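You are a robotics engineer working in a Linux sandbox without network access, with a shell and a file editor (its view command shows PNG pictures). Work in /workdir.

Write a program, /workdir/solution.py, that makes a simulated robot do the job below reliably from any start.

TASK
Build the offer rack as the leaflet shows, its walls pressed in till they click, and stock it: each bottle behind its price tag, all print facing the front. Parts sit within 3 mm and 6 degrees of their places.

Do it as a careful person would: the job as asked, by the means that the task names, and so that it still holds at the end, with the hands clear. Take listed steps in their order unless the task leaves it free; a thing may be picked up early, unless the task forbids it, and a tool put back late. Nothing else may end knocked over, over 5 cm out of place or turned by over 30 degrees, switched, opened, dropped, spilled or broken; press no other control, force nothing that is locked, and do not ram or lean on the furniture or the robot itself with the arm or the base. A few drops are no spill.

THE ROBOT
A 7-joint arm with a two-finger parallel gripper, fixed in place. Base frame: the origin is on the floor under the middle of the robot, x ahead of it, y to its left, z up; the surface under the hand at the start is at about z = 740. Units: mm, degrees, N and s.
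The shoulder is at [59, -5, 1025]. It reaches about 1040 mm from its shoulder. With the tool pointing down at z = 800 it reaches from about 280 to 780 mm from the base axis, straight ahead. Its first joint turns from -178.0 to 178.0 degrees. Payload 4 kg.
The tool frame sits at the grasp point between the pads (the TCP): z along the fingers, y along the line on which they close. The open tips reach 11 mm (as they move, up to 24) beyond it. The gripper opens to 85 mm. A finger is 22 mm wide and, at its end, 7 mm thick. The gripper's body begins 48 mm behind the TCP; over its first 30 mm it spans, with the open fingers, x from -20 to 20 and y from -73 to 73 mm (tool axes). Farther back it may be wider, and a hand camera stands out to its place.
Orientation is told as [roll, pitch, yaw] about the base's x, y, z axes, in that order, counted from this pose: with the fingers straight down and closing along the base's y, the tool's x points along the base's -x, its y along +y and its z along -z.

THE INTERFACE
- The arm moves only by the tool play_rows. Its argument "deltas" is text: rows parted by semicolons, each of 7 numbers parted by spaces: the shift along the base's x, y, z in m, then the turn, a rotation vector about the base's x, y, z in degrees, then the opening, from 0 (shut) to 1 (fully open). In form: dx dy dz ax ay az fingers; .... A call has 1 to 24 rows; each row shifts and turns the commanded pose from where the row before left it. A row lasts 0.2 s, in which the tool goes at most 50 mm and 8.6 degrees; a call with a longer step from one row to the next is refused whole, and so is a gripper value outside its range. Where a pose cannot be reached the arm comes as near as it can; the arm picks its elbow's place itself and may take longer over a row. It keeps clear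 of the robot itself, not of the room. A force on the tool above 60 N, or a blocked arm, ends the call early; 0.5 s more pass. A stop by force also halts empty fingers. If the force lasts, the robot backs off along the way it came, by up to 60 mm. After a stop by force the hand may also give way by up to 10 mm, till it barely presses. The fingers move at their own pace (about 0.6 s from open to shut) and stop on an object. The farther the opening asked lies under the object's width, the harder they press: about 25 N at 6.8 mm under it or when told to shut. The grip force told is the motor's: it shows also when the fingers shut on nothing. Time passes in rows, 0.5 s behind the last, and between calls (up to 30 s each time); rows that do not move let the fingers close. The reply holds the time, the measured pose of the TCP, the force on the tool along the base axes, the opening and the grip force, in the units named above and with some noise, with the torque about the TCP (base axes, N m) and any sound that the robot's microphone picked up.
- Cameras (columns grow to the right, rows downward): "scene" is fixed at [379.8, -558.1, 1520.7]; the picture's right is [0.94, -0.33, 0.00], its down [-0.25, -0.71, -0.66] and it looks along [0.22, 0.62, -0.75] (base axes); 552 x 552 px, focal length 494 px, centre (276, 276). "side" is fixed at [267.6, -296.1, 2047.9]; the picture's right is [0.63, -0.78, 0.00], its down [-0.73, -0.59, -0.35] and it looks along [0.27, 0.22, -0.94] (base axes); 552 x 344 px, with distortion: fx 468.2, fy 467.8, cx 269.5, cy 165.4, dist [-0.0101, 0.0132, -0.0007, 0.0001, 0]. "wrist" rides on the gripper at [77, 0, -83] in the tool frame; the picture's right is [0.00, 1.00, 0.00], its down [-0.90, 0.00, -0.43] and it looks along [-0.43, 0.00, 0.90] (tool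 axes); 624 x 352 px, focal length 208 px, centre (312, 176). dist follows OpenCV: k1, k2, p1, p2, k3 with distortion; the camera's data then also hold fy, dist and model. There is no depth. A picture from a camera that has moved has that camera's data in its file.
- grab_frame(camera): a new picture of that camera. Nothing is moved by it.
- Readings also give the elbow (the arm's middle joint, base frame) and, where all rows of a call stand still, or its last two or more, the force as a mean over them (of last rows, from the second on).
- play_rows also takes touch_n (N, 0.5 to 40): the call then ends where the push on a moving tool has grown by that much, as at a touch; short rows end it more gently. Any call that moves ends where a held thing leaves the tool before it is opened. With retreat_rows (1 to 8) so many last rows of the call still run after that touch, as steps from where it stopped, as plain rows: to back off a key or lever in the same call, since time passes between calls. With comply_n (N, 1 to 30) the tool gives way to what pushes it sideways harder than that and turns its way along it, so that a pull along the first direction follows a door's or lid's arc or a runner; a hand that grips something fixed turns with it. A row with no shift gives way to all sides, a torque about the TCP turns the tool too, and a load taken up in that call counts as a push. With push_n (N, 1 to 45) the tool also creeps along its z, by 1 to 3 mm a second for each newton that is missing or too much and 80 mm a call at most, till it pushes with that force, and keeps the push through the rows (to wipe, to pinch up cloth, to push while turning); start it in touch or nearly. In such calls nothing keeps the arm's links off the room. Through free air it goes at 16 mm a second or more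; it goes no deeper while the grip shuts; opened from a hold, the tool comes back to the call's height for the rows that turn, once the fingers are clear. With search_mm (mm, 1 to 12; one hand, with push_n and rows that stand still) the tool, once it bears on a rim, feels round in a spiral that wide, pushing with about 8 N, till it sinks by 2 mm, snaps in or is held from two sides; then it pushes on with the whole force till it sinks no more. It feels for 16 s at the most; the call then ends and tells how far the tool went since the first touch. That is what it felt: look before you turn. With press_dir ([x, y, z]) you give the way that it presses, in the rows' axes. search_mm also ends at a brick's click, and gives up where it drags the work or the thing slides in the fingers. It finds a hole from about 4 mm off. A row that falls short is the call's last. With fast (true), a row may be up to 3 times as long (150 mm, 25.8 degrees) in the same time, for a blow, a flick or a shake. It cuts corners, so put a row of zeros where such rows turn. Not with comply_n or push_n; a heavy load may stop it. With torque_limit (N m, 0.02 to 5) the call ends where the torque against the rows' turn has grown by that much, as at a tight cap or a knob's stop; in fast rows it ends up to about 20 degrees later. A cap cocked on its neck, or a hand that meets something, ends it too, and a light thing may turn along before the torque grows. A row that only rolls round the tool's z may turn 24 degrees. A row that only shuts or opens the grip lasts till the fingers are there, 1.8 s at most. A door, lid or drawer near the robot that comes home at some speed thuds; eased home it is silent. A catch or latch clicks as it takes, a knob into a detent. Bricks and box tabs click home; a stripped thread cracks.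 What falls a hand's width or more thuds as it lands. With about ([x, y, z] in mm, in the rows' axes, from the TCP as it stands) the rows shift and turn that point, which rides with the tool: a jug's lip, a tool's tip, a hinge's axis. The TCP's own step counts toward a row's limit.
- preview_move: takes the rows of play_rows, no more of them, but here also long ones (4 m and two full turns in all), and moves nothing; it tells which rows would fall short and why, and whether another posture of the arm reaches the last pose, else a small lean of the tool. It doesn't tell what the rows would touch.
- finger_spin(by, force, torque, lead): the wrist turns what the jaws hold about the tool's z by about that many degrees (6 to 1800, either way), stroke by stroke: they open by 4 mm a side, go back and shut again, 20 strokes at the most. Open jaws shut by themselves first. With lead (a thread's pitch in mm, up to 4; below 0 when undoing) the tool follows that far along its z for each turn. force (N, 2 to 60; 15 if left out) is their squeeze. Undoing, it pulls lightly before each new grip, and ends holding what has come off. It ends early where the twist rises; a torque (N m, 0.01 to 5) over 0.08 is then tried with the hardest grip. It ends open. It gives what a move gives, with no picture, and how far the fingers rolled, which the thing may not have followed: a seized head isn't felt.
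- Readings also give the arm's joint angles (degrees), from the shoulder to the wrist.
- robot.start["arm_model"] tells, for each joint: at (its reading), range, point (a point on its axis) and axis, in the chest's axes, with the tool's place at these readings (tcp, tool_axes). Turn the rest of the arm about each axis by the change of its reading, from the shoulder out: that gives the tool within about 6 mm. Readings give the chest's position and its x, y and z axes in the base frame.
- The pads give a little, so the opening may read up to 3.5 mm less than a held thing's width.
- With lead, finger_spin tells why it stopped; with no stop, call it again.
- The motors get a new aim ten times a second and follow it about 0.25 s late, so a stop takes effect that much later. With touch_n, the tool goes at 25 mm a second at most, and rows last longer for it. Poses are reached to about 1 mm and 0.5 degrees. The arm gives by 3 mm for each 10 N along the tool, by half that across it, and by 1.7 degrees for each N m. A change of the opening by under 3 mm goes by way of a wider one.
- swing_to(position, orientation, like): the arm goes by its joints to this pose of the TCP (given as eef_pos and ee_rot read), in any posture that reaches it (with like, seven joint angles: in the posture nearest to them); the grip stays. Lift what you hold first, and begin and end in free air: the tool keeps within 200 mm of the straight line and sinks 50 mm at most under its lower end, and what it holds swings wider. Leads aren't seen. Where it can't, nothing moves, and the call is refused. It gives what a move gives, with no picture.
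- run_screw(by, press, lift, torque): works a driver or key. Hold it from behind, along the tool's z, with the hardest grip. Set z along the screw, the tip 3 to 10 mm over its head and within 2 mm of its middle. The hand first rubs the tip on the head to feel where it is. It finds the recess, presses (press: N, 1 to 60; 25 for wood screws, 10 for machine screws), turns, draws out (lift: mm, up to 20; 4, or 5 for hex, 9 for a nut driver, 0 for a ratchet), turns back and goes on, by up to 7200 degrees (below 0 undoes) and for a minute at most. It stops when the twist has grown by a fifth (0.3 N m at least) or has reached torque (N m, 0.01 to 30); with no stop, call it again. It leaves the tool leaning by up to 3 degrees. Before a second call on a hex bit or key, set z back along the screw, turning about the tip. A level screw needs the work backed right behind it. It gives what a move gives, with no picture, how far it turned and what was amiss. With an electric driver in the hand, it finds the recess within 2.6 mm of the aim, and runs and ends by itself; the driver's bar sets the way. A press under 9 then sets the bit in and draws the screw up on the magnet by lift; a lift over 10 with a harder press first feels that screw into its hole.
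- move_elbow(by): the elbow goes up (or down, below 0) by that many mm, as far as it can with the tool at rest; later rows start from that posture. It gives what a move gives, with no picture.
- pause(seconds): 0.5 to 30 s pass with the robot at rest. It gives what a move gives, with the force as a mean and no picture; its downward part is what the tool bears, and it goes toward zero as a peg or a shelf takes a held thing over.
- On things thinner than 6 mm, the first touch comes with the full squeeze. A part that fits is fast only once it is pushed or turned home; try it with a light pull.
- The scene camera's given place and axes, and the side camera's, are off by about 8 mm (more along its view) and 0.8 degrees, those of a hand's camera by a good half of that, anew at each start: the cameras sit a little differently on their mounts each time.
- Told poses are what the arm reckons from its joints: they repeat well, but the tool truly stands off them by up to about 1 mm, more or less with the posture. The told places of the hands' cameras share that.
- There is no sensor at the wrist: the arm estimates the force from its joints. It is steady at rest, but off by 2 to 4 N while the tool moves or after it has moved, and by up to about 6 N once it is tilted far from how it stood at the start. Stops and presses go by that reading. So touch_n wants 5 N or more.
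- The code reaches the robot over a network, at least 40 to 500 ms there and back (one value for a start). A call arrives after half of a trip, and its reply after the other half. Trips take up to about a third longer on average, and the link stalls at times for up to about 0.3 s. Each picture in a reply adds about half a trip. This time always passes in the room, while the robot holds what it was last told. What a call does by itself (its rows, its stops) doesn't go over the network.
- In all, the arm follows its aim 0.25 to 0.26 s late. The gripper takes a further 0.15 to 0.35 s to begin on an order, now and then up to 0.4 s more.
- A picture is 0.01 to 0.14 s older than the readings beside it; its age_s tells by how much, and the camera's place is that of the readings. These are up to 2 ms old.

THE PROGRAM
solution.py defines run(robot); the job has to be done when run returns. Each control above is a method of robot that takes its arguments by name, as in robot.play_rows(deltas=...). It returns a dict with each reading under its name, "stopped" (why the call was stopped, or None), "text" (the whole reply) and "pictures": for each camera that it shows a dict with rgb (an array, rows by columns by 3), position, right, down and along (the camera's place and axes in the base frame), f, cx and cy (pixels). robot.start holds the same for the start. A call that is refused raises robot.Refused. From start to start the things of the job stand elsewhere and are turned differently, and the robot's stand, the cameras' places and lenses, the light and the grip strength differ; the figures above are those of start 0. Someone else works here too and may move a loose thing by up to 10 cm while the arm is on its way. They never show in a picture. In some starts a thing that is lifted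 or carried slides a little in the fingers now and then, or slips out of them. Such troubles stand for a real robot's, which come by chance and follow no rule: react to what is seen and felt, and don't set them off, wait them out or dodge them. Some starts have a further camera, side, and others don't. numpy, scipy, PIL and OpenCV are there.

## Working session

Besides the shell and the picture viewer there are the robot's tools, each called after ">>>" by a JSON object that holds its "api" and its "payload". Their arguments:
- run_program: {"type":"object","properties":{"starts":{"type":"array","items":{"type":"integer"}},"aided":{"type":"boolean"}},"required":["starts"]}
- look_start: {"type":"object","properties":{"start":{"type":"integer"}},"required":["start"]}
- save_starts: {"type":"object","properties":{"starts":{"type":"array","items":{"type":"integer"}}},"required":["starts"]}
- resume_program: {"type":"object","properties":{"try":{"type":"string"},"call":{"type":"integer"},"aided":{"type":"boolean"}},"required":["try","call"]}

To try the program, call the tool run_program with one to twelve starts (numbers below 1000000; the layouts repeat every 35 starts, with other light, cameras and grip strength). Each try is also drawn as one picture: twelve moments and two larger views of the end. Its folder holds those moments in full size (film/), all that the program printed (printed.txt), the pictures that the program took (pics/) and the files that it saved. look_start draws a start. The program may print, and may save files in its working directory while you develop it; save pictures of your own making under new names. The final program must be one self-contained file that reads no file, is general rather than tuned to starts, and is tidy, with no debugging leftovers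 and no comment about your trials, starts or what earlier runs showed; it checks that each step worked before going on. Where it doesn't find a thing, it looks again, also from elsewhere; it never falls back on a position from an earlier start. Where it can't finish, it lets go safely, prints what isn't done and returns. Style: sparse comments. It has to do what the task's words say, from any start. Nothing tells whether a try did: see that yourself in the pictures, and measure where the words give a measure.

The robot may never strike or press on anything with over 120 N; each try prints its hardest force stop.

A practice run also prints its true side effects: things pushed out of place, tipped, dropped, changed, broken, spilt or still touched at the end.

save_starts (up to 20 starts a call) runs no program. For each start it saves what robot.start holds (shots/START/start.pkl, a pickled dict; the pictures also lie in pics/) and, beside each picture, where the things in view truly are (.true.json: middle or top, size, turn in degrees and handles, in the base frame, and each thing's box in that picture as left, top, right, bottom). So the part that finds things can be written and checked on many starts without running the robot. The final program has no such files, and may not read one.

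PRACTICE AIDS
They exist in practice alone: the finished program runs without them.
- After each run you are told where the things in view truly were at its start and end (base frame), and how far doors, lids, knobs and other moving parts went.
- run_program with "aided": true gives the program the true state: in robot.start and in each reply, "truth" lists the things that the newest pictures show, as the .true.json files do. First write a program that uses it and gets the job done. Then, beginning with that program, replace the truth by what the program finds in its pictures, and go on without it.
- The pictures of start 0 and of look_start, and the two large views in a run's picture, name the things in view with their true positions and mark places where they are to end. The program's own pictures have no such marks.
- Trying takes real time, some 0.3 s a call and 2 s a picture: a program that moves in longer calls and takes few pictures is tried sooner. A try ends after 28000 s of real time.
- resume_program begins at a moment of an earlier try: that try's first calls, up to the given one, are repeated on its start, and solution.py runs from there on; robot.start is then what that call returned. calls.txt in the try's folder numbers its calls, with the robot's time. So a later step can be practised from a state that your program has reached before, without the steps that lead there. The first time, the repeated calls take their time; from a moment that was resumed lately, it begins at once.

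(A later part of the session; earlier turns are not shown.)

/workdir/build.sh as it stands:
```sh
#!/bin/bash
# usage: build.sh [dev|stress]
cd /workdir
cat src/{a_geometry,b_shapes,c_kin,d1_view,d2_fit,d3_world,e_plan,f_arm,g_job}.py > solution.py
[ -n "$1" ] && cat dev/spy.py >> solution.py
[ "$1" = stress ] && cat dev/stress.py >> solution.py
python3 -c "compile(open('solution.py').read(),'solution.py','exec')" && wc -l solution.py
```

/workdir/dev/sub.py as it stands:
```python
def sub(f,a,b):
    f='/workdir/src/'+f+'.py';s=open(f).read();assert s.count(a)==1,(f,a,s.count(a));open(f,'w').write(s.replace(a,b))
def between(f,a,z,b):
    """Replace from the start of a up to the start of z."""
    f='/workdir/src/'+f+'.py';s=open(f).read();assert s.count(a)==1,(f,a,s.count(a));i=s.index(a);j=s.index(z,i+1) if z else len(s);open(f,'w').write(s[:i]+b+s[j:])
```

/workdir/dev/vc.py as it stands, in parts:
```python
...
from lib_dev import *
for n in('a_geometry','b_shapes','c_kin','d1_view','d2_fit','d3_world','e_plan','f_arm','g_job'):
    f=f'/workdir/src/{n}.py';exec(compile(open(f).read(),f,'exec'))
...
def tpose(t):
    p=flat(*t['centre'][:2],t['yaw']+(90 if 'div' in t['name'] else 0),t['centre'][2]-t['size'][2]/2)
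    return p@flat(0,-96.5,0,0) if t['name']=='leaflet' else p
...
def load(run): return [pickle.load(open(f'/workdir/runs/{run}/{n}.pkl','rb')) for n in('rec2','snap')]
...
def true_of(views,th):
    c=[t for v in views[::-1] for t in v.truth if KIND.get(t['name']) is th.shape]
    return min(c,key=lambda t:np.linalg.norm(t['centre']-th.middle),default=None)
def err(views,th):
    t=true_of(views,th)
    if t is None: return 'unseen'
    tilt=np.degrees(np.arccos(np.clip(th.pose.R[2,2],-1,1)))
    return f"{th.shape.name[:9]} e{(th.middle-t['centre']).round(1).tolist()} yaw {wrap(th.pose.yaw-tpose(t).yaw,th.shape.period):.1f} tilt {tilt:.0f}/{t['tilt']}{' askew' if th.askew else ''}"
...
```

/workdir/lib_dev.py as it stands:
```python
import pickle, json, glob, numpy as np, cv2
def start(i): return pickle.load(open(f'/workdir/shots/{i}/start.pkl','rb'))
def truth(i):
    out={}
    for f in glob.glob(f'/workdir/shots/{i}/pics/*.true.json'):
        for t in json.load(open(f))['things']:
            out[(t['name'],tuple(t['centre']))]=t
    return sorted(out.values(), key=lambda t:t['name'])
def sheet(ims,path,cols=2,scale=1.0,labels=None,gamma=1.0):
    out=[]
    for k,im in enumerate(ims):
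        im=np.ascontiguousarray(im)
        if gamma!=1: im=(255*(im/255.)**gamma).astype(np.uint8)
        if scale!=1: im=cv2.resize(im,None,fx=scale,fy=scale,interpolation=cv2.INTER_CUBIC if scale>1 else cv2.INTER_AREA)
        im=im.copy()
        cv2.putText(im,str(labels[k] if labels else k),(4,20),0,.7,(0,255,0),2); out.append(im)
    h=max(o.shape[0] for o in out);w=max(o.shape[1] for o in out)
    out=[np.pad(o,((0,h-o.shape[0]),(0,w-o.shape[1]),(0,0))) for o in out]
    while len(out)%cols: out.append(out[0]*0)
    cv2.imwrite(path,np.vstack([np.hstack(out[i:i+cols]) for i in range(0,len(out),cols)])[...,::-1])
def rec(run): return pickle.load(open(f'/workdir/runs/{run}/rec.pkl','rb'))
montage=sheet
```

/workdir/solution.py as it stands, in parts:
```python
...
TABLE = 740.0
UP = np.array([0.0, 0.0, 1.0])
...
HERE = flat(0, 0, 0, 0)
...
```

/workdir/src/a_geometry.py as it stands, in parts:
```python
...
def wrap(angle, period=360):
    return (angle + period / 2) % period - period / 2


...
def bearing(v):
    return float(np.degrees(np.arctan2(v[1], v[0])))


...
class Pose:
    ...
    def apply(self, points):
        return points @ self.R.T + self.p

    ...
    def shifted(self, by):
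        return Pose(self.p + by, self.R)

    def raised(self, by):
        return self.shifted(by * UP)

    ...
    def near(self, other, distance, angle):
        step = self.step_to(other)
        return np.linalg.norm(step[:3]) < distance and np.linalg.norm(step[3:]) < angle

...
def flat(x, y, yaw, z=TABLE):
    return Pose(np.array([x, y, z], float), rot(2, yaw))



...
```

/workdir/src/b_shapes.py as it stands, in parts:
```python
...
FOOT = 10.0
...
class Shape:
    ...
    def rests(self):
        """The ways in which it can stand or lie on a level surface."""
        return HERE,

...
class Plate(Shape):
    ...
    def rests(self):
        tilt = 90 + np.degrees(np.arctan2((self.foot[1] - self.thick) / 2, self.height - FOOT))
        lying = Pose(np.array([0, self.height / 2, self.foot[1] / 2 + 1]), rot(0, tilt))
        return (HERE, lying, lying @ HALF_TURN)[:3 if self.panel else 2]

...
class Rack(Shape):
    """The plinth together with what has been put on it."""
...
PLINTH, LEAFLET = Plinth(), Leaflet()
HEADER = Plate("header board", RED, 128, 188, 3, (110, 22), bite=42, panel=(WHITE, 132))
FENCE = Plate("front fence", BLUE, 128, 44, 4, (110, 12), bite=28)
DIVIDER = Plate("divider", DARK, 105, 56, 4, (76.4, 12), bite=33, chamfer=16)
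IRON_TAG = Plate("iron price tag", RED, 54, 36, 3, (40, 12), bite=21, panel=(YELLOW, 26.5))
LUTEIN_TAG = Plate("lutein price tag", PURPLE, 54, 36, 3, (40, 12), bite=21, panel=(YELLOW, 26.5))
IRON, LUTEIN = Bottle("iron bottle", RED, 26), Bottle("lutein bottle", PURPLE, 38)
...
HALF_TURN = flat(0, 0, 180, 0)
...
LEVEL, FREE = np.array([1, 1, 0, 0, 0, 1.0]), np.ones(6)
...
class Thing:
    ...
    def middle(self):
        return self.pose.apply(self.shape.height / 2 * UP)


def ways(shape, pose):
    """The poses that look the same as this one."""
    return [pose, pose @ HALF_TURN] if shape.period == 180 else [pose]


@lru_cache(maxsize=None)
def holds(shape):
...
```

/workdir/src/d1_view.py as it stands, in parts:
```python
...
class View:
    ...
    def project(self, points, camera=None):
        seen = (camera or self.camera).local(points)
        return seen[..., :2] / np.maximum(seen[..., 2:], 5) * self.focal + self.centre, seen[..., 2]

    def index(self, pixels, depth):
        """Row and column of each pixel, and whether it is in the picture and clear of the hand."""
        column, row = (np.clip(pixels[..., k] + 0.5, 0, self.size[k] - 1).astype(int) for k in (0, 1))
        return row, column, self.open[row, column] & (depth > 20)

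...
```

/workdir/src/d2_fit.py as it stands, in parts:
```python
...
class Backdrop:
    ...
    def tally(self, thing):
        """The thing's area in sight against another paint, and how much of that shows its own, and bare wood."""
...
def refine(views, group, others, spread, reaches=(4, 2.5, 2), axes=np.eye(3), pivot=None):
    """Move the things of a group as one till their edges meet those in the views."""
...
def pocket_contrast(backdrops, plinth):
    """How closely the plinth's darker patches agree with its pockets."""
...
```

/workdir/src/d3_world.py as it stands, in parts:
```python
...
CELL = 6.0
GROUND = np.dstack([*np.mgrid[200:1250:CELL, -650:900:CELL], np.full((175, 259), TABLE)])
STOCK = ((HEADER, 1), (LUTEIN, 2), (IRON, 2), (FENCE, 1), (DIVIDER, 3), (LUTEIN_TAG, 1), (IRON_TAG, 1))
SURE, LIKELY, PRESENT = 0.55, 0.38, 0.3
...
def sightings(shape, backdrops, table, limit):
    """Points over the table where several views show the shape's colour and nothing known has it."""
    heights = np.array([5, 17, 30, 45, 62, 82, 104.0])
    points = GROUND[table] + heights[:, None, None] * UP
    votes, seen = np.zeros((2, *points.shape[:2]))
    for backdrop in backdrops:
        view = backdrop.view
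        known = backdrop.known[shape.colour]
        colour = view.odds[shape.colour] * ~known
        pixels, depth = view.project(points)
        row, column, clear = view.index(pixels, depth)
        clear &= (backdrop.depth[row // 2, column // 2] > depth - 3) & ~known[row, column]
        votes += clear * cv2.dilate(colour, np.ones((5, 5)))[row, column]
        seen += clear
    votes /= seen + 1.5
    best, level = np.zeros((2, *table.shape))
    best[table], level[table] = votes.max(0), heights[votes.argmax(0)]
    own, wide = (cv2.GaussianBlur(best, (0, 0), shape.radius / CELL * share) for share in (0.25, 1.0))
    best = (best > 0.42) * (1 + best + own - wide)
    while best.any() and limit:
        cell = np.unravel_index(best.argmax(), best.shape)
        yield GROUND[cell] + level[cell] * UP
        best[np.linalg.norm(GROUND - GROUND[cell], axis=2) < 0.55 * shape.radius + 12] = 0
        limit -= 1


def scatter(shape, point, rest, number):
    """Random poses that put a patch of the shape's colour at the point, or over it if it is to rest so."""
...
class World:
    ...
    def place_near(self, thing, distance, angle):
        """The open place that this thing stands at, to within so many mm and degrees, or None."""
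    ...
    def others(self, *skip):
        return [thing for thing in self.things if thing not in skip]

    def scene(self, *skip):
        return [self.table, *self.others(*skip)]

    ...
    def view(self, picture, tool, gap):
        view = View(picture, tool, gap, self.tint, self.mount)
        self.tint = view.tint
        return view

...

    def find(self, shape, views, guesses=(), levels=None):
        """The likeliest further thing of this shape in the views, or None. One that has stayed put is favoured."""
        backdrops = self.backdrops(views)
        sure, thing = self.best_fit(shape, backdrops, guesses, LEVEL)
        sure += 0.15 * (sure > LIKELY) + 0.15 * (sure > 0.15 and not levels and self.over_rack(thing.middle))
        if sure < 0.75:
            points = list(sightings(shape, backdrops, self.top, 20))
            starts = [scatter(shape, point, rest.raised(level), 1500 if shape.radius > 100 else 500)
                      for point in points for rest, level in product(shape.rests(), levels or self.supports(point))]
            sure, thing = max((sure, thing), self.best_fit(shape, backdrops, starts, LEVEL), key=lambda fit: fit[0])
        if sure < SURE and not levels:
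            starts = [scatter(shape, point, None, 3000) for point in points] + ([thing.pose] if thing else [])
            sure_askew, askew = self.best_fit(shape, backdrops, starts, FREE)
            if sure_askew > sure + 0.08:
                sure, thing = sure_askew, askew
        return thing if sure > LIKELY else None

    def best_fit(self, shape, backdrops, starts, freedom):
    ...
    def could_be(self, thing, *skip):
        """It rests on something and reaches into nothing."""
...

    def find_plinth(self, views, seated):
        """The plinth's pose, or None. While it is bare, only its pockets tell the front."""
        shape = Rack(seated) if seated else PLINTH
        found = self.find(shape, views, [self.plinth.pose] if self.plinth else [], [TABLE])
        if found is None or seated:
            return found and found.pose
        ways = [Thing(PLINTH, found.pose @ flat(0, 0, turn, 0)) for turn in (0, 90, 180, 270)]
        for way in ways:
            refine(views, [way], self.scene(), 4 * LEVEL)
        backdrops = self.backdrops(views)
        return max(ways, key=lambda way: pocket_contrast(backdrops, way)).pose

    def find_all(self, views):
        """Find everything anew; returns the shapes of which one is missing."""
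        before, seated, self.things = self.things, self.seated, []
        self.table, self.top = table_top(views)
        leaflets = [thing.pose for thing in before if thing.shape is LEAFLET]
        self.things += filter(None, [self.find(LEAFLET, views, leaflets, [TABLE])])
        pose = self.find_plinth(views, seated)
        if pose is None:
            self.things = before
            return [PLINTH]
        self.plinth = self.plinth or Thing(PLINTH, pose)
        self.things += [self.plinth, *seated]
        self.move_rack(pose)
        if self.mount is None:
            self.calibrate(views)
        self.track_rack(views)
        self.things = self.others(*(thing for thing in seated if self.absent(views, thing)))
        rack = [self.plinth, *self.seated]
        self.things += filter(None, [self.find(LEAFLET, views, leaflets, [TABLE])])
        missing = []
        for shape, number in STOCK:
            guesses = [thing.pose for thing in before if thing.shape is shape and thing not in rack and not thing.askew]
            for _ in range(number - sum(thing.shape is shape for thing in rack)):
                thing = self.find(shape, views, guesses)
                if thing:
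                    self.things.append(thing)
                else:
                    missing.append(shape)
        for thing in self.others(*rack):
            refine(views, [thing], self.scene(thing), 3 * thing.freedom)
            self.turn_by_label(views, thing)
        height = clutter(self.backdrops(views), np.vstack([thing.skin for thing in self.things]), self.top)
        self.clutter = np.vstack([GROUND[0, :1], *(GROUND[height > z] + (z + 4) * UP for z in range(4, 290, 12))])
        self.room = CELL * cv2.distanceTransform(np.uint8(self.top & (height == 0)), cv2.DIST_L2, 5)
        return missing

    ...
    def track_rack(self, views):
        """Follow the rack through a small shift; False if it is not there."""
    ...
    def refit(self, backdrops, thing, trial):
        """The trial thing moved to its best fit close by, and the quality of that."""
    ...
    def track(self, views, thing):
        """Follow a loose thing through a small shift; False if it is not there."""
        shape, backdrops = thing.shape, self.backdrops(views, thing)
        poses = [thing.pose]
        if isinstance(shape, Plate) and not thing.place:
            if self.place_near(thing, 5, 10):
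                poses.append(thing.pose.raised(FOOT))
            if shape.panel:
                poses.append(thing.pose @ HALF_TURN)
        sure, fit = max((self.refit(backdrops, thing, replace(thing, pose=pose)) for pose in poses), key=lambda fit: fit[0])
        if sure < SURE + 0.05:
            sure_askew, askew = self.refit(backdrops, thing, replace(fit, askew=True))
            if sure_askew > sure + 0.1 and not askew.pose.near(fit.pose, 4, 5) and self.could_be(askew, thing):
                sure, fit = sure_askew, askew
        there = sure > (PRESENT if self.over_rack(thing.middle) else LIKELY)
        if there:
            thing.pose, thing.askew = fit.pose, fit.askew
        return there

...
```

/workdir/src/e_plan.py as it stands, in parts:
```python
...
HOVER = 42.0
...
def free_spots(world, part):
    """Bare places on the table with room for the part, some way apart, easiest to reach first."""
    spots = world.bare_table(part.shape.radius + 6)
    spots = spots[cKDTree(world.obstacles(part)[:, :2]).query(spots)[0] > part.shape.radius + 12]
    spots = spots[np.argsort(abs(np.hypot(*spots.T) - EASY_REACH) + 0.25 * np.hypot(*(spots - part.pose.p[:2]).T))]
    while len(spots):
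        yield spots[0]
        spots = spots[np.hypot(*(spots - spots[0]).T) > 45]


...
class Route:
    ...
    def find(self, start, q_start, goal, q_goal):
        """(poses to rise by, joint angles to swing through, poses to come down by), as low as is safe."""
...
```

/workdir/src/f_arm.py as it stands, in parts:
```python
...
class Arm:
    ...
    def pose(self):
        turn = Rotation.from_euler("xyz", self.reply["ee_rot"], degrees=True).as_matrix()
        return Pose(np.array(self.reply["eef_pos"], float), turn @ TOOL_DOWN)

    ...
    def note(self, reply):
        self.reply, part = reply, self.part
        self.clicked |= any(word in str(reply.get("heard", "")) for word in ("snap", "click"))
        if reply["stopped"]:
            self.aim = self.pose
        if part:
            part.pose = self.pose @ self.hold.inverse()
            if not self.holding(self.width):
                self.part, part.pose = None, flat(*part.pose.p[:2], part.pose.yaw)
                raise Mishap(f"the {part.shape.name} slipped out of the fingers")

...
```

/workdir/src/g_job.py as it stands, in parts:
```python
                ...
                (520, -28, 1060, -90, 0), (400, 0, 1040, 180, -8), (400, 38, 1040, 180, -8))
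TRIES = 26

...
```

```bash
cd /workdir; cp -r src src_old5; cat > /tmp/e1.py <<'EOF'
exec(open('/workdir/dev/sub.py').read())
sub('d3_world','heights = np.array([5, 17, 30, 45, 62, 82, 104.0])','heights = np.array([5, 17, 30, 45, 62, 82, 104, 150.0])')
sub('d3_world','''    def find(self, shape, views, guesses=(), levels=None):
        """The likeliest further thing of this shape in the views, or None. One that has stayed put is favoured."""
''','''    def find(self, shape, views, guesses=(), levels=None, area=True):
        """The likeliest further thing of this shape in the views, or None. One that has stayed put is favoured."""
''')
sub('d3_world','sightings(shape, backdrops, self.top, 20)','sightings(shape, backdrops, self.top & area, 20)')
between('d3_world','    def find_plinth(self, views, seated):','    def find_all(self, views):','''    def find_plinth(self, views, seated):
        """The plinth's pose, or None. While it is bare, only its pockets tell the front."""
        shape = Rack(seated) if seated else PLINTH
        if self.plinth:
            found = Thing(shape, self.plinth.pose)
            seen, _, wood = self.tally(views, found)
            if wood > 0.03 * seen:
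                around = np.linalg.norm(GROUND - found.pose.p, axis=2) < 200
                found = self.find(shape, views, [found.pose], [TABLE], around) or (found if wood < 0.2 * seen else None)
        else:
            found = self.find(shape, views, levels=[TABLE])
        if found is None or seated:
            return found and found.pose
        turned = [Thing(PLINTH, found.pose @ flat(0, 0, turn, 0)) for turn in (0, 90, 180, 270)]
        for way in turned:
            refine(views, [way], self.scene(), 4 * LEVEL)
        backdrops, before = self.backdrops(views), (self.plinth or found).pose
        return max(turned, key=lambda way: pocket_contrast(backdrops, way) + 0.5 * way.pose.near(before, 200, 45)).pose

''')
between('d3_world','        missing = []\n','        for thing in self.others(*rack):','''        missing = list((STOCK - Counter(thing.shape for thing in rack)).elements())
        # What bears or hides a part may be known only the second time round.
        for shape in missing + list(STOCK):
            guesses = [thing.pose for thing in before if thing.shape is shape and thing not in rack]
            if shape in missing and (thing := self.find(shape, views, guesses)):
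                self.things.append(thing)
                missing.remove(shape)
        self.track_rack(views)
''')
sub('d3_world','STOCK = ((HEADER, 1), (LUTEIN, 2), (IRON, 2), (FENCE, 1), (DIVIDER, 3), (LUTEIN_TAG, 1), (IRON_TAG, 1))','STOCK = Counter({HEADER: 1, LUTEIN: 2, IRON: 2, FENCE: 1, DIVIDER: 3, LUTEIN_TAG: 1, IRON_TAG: 1})')
sub('d3_world','''        self.room = CELL * cv2.distanceTransform(np.uint8(self.top & (height == 0)), cv2.DIST_L2, 5)
''','''        well_seen = sum(view.index(*view.project(GROUND))[2] for view in views) > 1
        self.room = CELL * cv2.distanceTransform(np.uint8(self.top & well_seen & (height == 0)), cv2.DIST_L2, 5)
''')
EOF
python3 /tmp/e1.py; cat dev/sub.py; cat dev/z1.py; cat dev/w2.py; ls runs | tail -30
```

```text
def sub(f,a,b):
    f='/workdir/src/'+f+'.py';s=open(f).read();assert s.count(a)==1,(f,a,s.count(a));open(f,'w').write(s.replace(a,b))
def between(f,a,z,b):
    """Replace from the start of a up to the start of z."""
    f='/workdir/src/'+f+'.py';s=open(f).read();assert s.count(a)==1,(f,a,s.count(a));i=s.index(a);j=s.index(z,i+1) if z else len(s);open(f,'w').write(s[:i]+b+s[j:])
"""Tracking of things that lie askew (or are taken to), against the truth."""
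exec(open('/workdir/dev/vc.py').read())
import glob
def odd(t,sh):
    if t['tilt']<3: return False
    z=t['centre'][2]-TABLE
    return not(abs(z-24.5)<1.6 if isinstance(sh,Bottle) else any(abs(z-r.apply(sh.height/2*UP)[2])<2.5 for r in sh.rests()[1:]))
for run in sorted(os.path.basename(r) for a in sys.argv[1:] for r in glob.glob(f'/workdir/runs/{a}*')):
    try: REC,SN=load(run)
    except Exception: continue
    n=0
    for s in SN:
        if s['kind']!='confirm' or s['thing'] is None: continue
        nm,p,pl,a=s['things'][s['thing']];th=Thing(NAMED[nm],Pose(*p))
        if th.shape is PLINTH: continue
        c=[t for k,_,_ in s['views'][::-1] for t in REC[k][1].get('truth',[]) if KIND.get(t['name']) is th.shape]
        t=min(c,key=lambda t:np.linalg.norm(t['centre']-th.middle),default=None)
        if t is None or np.linalg.norm(t['centre']-th.middle)>50 or not(a or odd(t,th.shape)): continue
        n+=1
        if run=='015_start107' and n%3: continue
        w,views,th,held=scene(run,s);b=err(views,th);t0=time.time();ok=w.track(views,th)
        print(run[4:],s['call'],len(views),'|',b,'->',err(views,th)[9:],ok,f'q{quality(w.backdrops(views,th),th):.2f} {time.time()-t0:.1f}s',flush=True)
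exec(open('/workdir/dev/vc.py').read())
from collections import defaultdict
G=defaultdict(list)
for run in sys.argv[1:]:
    for s in load(run)[1]:
        if s['kind']=='confirm' and s['things'][s['thing']][0]!='plinth':
            w,V,th,held=scene(run,s);t=true_of(V,th);e0=err(V,th);inr=w.over_rack(th.middle)
            if inr: w.track_rack(V)
            ok=w.track(V,th);q=quality(w.backdrops(V,th),th);w.turn_by_label(V,th)
            e=np.linalg.norm((th.middle-t['centre'])[:3]) if t else 99
            dy=abs(wrap(th.pose.yaw-tpose(t).yaw,th.shape.period)) if t and t['tilt']<5 else 0
            if not ok or e>2.5 or dy>4 or th.askew or q<0.5: print(run[-3:],s['call'],ok,f'q{q:.2f}',e0,'->',err(V,th))
            else: G[type(th.shape).__name__,th.shape.clicks,bool(inr)].append((q,e,dy))
for k in G: print(k,len(G[k]),np.percentile(G[k],(0,10,50,90,100),axis=0).T.round(2).tolist())
011_start13
011_start2
011_start23
011_start31
011_start4
011_start5
011_start6
011_start9
012_start16
012_start23
012_start31
012_start33
012_start4
012_start6
013_start101
013_start102
013_start103
013_start104
013_start105
013_start106
014_start101
014_start102
015_start107
015_start108
015_start109
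015_start110
015_start111
015_start112
015_start113
015_start114
```

```bash
cd /workdir; cat > /tmp/e2.py <<'EOF'
exec(open('/workdir/dev/sub.py').read())
sub('d3_world','sure, thing = self.best_fit(shape, backdrops, guesses, LEVEL)','sure, thing = self.best_fit(shape, backdrops, [guess.pose for guess in guesses if not guess.askew], LEVEL)')
sub('d3_world','''            starts = [scatter(shape, point, None, 3000) for point in points] + ([thing.pose] if thing else [])
''','''            starts = [scatter(shape, point, None, 3000) for point in points] + [guess.pose for guess in (*guesses, thing) if guess]
''')
sub('d3_world','self.find(shape, views, [found.pose], [TABLE], around)','self.find(shape, views, [found], [TABLE], around)')
sub('d3_world','leaflets = [thing.pose for thing in before if thing.shape is LEAFLET]','leaflets = [thing for thing in before if thing.shape is LEAFLET]')
sub('d3_world','guesses = [thing.pose for thing in before if thing.shape is shape and thing not in rack]','guesses = [thing for thing in before if thing.shape is shape and thing not in rack]')
between('d3_world','        poses = [thing.pose]\n','        if sure < SURE + 0.05:','''        trials = [replace(thing)]
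        if isinstance(shape, Plate) and not thing.place:
            if self.place_near(thing, 5, 10):
                trials.append(replace(thing, pose=thing.pose.raised(FOOT)))
            if shape.panel:
                trials.append(replace(thing, pose=thing.pose @ HALF_TURN))
        if thing.askew:
            trials += [level for level in thing.levelled() if self.could_be(level, thing)]
        sure, fit = max((self.refit(backdrops, thing, trial) for trial in trials), key=lambda fit: fit[0] - 0.04 * fit[1].askew)
''')
sub('b_shapes','''        return self.pose.apply(self.shape.height / 2 * UP)
''','''        return self.pose.apply(self.shape.height / 2 * UP)

    def levelled(self):
        """The thing as it would be if it had sunk into each of its rests on the table."""
        for rest in self.shape.rests():
            axis = 0 if rest is HERE else 2
            level = Thing(self.shape, flat(0, 0, bearing(self.pose.R[:, axis]) - bearing(rest.R[:, axis])) @ rest)
            yield replace(level, pose=level.pose.shifted((self.middle - level.middle) * (1, 1, 0)))
''')
sub('f_arm','''                self.part, part.pose = None, flat(*part.pose.p[:2], part.pose.yaw)
''','''                self.part = None
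                part.pose = self.origin if part.pose.near(self.origin, HOVER + 10, 10) else flat(*part.pose.p[:2], part.pose.yaw)
''')
sub('e_plan','+ 0.25 * np.hypot(*(spots - part.pose.p[:2]).T))]','+ 0.6 * np.hypot(*(spots - part.pose.p[:2]).T))]')
sub('g_job','TRIES = 26','TRIES = 44')
EOF
python3 /tmp/e2.py; cat > dev/s1.py <<'EOF'
"""Replays the surveys of runs with the present code."""
exec(open('/workdir/dev/vc.py').read())
for a in sys.argv[1:]:
    run,*calls=a.split(':')
    for s in load(run)[1]:
        if s['kind']!='survey' or calls and str(s['call']) not in calls: continue
        w,views,th,held=scene(run,s);t0=time.time();m=w.find_all(views)
        bad=[]
        for t in w.things:
            if t.shape is LEAFLET: continue
            tr=true_of(views,t);e=np.linalg.norm(t.middle-tr['centre']) if tr else 99
            tilt=np.degrees(np.arccos(np.clip(t.pose.R[2,2],-1,1)))
            if e>5 or abs(tilt-tr['tilt'])>8 or t.shape is PLINTH and abs(wrap(t.pose.yaw-tpose(tr).yaw))>3: bad.append(err(views,t))
        print(run,s['call'],len(views),f'{time.time()-t0:.0f}s','missing',[x.name for x in m],bad,flush=True)
EOF
export OMP_NUM_THREADS=1; (timeout 550 python3 dev/s1.py 015_start107 015_start112 > /tmp/s1a.txt 2>&1 &) ; timeout 550 python3 dev/s1.py 015_start114 015_start111 > /tmp/s1b.txt 2>&1; sleep 20; cat /tmp/s1a.txt /tmp/s1b.txt
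```

```text
015_start107 13 6 14s missing [] []
015_start107 27 12 8s missing [] []
015_start107 35 16 7s missing [] []
015_start107 87 6 6s missing [] []
015_start107 103 12 6s missing [] []
015_start107 151 6 5s missing [] []
015_start107 163 12 6s missing [] []
015_start107 193 6 8s missing [] ['header bo e[-1.6, -0.0, -14.0] yaw -179.6 tilt 93/92']
015_start107 220 6 8s missing [] ['plinth e[366.4, -676.9, 0.0] yaw -80.1 tilt 0/0']
015_start107 234 12 11s missing [] ['plinth e[368.9, -676.7, 0.0] yaw -79.1 tilt 0/0']
015_start107 263 7 9s missing [] ['plinth e[368.9, -678.2, 0.0] yaw -79.3 tilt 0/0']
015_start107 275 13 12s missing [] ['plinth e[368.9, -677.9, 0.0] yaw -78.6 tilt 0/0']
015_start107 302 7 10s missing [] ['plinth e[368.6, -678.3, 0.0] yaw -79.9 tilt 0/0']
015_start107 331 7 10s missing [] ['plinth e[365.8, -678.2, 0.0] yaw -79.7 tilt 0/0']
015_start107 362 7 9s missing [] ['plinth e[367.9, -678.8, 0.0] yaw -78.9 tilt 0/0']
015_start107 374 13 12s missing [] ['plinth e[368.3, -678.6, 0.0] yaw -78.5 tilt 0/0']
015_start107 404 6 8s missing [] ['plinth e[365.6, -678.4, 0.0] yaw -79.9 tilt 0/0']
015_start107 416 12 12s missing [] ['plinth e[369.0, -679.4, 0.0] yaw -78.5 tilt 0/0']
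015_start107 450 6 8s missing [] ['plinth e[369.2, -678.4, 0.0] yaw -79.2 tilt 0/0']
015_start107 480 6 8s missing [] ['plinth e[368.6, -677.9, 0.0] yaw -80.0 tilt 0/0']
015_start107 492 12 11s missing [] ['plinth e[368.9, -678.0, 0.0] yaw -79.0 tilt 0/0']
015_start107 574 6 7s missing [] ['plinth e[431.7, -673.0, 0.0] yaw -87.8 tilt 0/0']
015_start112 13 6 10s missing [] []
015_start112 21 10 5s missing [] []
015_start112 85 6 3s missing [] ['front fen e[0.3, 1.1, -11.6] yaw 0.1 tilt 97/61']
015_start112 120 6 3s missing [] ['front fen e[0.1, 0.7, 0.4] yaw 0.1 tilt 97/61']
015_start112 378 6 3s missing [] []
015_start112 498 6 3s missing [] ['iron pric e[787.8, -1037.7, 750.2] yaw 69.9 tilt 31/0 askew']
015_start112 510 12 6s missing [] ['iron pric e[784.7, -1040.4, 746.9] yaw 90.2 tilt 36/0 askew']
015_start112 523 6 4s missing [] ['iron pric e[786.5, -1031.3, 740.0] yaw 96.4 tilt 0/0']
015_start112 546 7 4s missing [] ['iron pric e[786.6, -1036.9, 740.0] yaw 102.4 tilt 0/0']
015_start112 560 13 6s missing [] ['iron pric e[786.4, -1037.7, 740.0] yaw 103.2 tilt 0/0']
015_start112 581 8 7s missing [] ['iron pric e[789.7, -1038.8, 740.0] yaw 81.2 tilt 0/0']
015_start112 598 8 4s missing [] ['iron pric e[788.4, -1034.7, 740.0] yaw 86.2 tilt 0/0']
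015_start112 617 8 4s missing [] ['iron pric e[788.7, -1038.9, 740.0] yaw 94.6 tilt 0/0']
015_start112 637 8 6s missing [] ['iron pric e[788.4, -1038.8, 740.0] yaw 95.4 tilt 0/0']
015_start112 657 8 3s missing [] ['iron pric e[789.4, -1039.4, 740.0] yaw 90.8 tilt 0/0']
015_start112 677 8 3s missing [] ['iron pric e[787.0, -1036.3, 740.0] yaw 101.2 tilt 0/0']
015_start112 697 8 3s missing [] ['iron pric e[786.4, -1035.3, 740.0] yaw 102.3 tilt 0/0']
015_start112 717 8 4s missing [] ['iron pric e[791.0, -1040.8, 740.0] yaw 79.2 tilt 0/0']
015_start112 737 8 5s missing [] ['iron pric e[785.9, -1032.1, 740.0] yaw 102.3 tilt 0/0']
015_start112 757 8 3s missing [] ['iron pric e[786.3, -1036.2, 740.0] yaw 103.3 tilt 0/0']
015_start114 13 6 11s missing [] []
015_start114 21 10 5s missing [] []
015_start114 51 6 3s missing [] []
015_start114 116 6 10s missing [] []
015_start114 128 12 22s missing [] []
015_start114 141 6 9s missing [] []
015_start114 153 12 22s missing [] []
015_start114 166 6 8s missing [] []
015_start114 178 12 21s missing [] []
015_start114 191 6 9s missing [] []
015_start114 203 12 20s missing [] []
015_start114 216 6 9s missing [] []
015_start114 228 12 20s missing [] []
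015_start114 241 6 8s missing [] []
015_start114 253 12 21s missing [] []
015_start114 266 6 8s missing [] []
015_start114 278 12 20s missing [] []
015_start114 291 6 7s missing [] []
015_start114 303 12 21s missing [] []
015_start114 316 6 8s missing [] []
015_start114 328 12 20s missing [] []
015_start114 341 6 8s missing [] []
015_start114 353 12 20s missing [] []
015_start114 366 6 8s missing [] []
015_start114 380 12 20s missing [] []
015_start111 13 6 11s missing [] []
015_start111 21 10 4s missing [] []
015_start111 191 6 3s missing [] []
015_start111 309 6 3s missing [] []
015_start111 385 6 2s missing [] []
015_start111 444 6 3s missing [] []
015_start111 732 6 1s missing [] []
```

```bash
cd /workdir; export OMP_NUM_THREADS=1; (timeout 500 python3 dev/z1.py 01 > /tmp/z1.txt 2>&1 &); timeout 560 python3 dev/fake.py 0 19 28 2>&1 | tail -20; cut -c1-190 /tmp/z1.txt
```

```text
The rack is built and stocked.
0 seated 11 t 804 pics 78 bad 0 cpu 38 []
The rack is built and stocked.
19 seated 11 t 834 pics 80 bad 0 cpu 47 []
The rack is built and stocked.
28 seated 11 t 917 pics 86 bad 0 cpu 64 ['header pick 5', 'stand iron b', 'stand lutein']
start107 238 2 | header bo e[-0.1, -1.5, 0.2] yaw 0.2 tilt 92/92 askew ->  e[-0.1, -1.4, 0.2] yaw 0.2 tilt 92/92 askew True q0.63 0.1s
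start107 287 3 | header bo e[-0.7, 1.4, -15.4] yaw -0.8 tilt 95/92 askew ->  e[-0.0, -1.4, 0.3] yaw 0.2 tilt 92/92 askew True q0.65 0.2s
start107 335 2 | header bo e[0.2, -1.4, 0.4] yaw 0.2 tilt 92/92 askew ->  e[-0.2, -1.3, -0.0] yaw 0.2 tilt 92/92 askew True q0.62 0.1s
start107 386 3 | header bo e[1.4, 0.6, -16.2] yaw 0.1 tilt 93/92 askew ->  e[-0.1, -1.5, 0.5] yaw 0.1 tilt 92/92 askew True q0.61 0.2s
start107 454 2 | header bo e[0.1, -1.3, -0.3] yaw 0.2 tilt 91/90 askew ->  e[-0.4, -1.0, -0.1] yaw 0.2 tilt 90/90 askew True q0.63 0.1s
start107 505 3 | header bo e[0.5, 0.9, -14.5] yaw -0.2 tilt 92/90 askew ->  e[-0.3, -1.1, -0.1] yaw 0.3 tilt 90/90 askew True q0.65 0.2s
start108 55 2 | header bo e[-1.3, 4.6, -13.0] yaw 1.8 tilt 93/77 ->  e[0.0, 1.8, 1.7] yaw -0.1 tilt 78/77 askew True q0.81 0.1s
start108 65 3 | header bo e[1.8, 5.1, -13.0] yaw 3.2 tilt 93/77 ->  e[-0.3, 1.8, 1.9] yaw -0.1 tilt 78/77 askew True q0.82 0.1s
start108 84 2 | header bo e[-1.1, 4.5, -13.0] yaw 1.5 tilt 93/77 ->  e[0.4, 1.8, -0.2] yaw -0.2 tilt 77/77 askew True q0.79 0.1s
start108 92 3 | header bo e[0.3, 1.8, -0.2] yaw -0.3 tilt 77/77 askew ->  e[0.3, 1.7, -0.1] yaw -0.2 tilt 77/77 askew True q0.79 0.2s
start112 92 2 | front fen e[0.3, 1.1, -11.6] yaw 0.1 tilt 97/61 ->  e[0.9, -1.7, -3.9] yaw 0.3 tilt 78/61 askew True q0.58 0.1s
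start112 105 3 | front fen e[0.8, -0.9, -5.5] yaw 0.7 tilt 78/61 askew ->  e[-0.1, 0.5, 0.2] yaw 0.1 tilt 59/61 askew True q0.76 0.1s
start112 127 2 | front fen e[0.3, 0.9, -11.6] yaw 0.2 tilt 97/61 ->  e[0.2, 0.8, -0.4] yaw 0.2 tilt 60/61 askew True q0.73 0.1s
start112 162 2 | front fen e[0.1, 0.1, -2.1] yaw 0.2 tilt 65/61 askew ->  e[0.2, 0.4, -0.8] yaw 0.2 tilt 60/61 askew True q0.75 0.1s
start112 192 2 | front fen e[0.1, 0.4, -0.8] yaw 0.2 tilt 60/61 askew ->  e[0.2, 0.5, -1.2] yaw 0.2 tilt 59/61 askew True q0.79 0.1s
start112 204 2 | front fen e[-13.7, -12.0, 10.7] yaw -10.8 tilt 59/98 askew ->  e[0.6, 0.4, -6.5] yaw 0.7 tilt 62/98 askew True q0.75 0.1s
start112 234 2 | front fen e[0.9, -0.3, -8.6] yaw -0.1 tilt 64/98 askew ->  e[-0.1, 0.9, 0.4] yaw 0.3 tilt 97/98 True q0.83 0.1s
start112 249 2 | front fen e[-3.8, -4.1, -8.5] yaw 1.2 tilt 81/98 askew ->  e[-0.0, -0.1, 0.4] yaw 0.4 tilt 97/98 True q0.87 0.1s
start112 259 3 | front fen e[0.0, -0.0, -0.3] yaw 0.4 tilt 100/98 askew ->  e[-0.0, -0.2, 0.4] yaw 0.4 tilt 97/98 True q0.88 0.1s
```

```bash
cd /workdir; ./build.sh dev; cat dev/lg.sh
```

```text
2382 solution.py
#!/bin/bash
# the program's notes of a run, without the lists of the surveys
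grep -n '^#' /workdir/runs/$1/log.txt | grep -v -E '#   |# confirm|MISHAP in (confirm|examine|take)|label unread' | sed 's/# MISHAP in [a-z]* /!! /; s/ foot False//; s/ tipped False//' | cut -c1-${2:-150}
```

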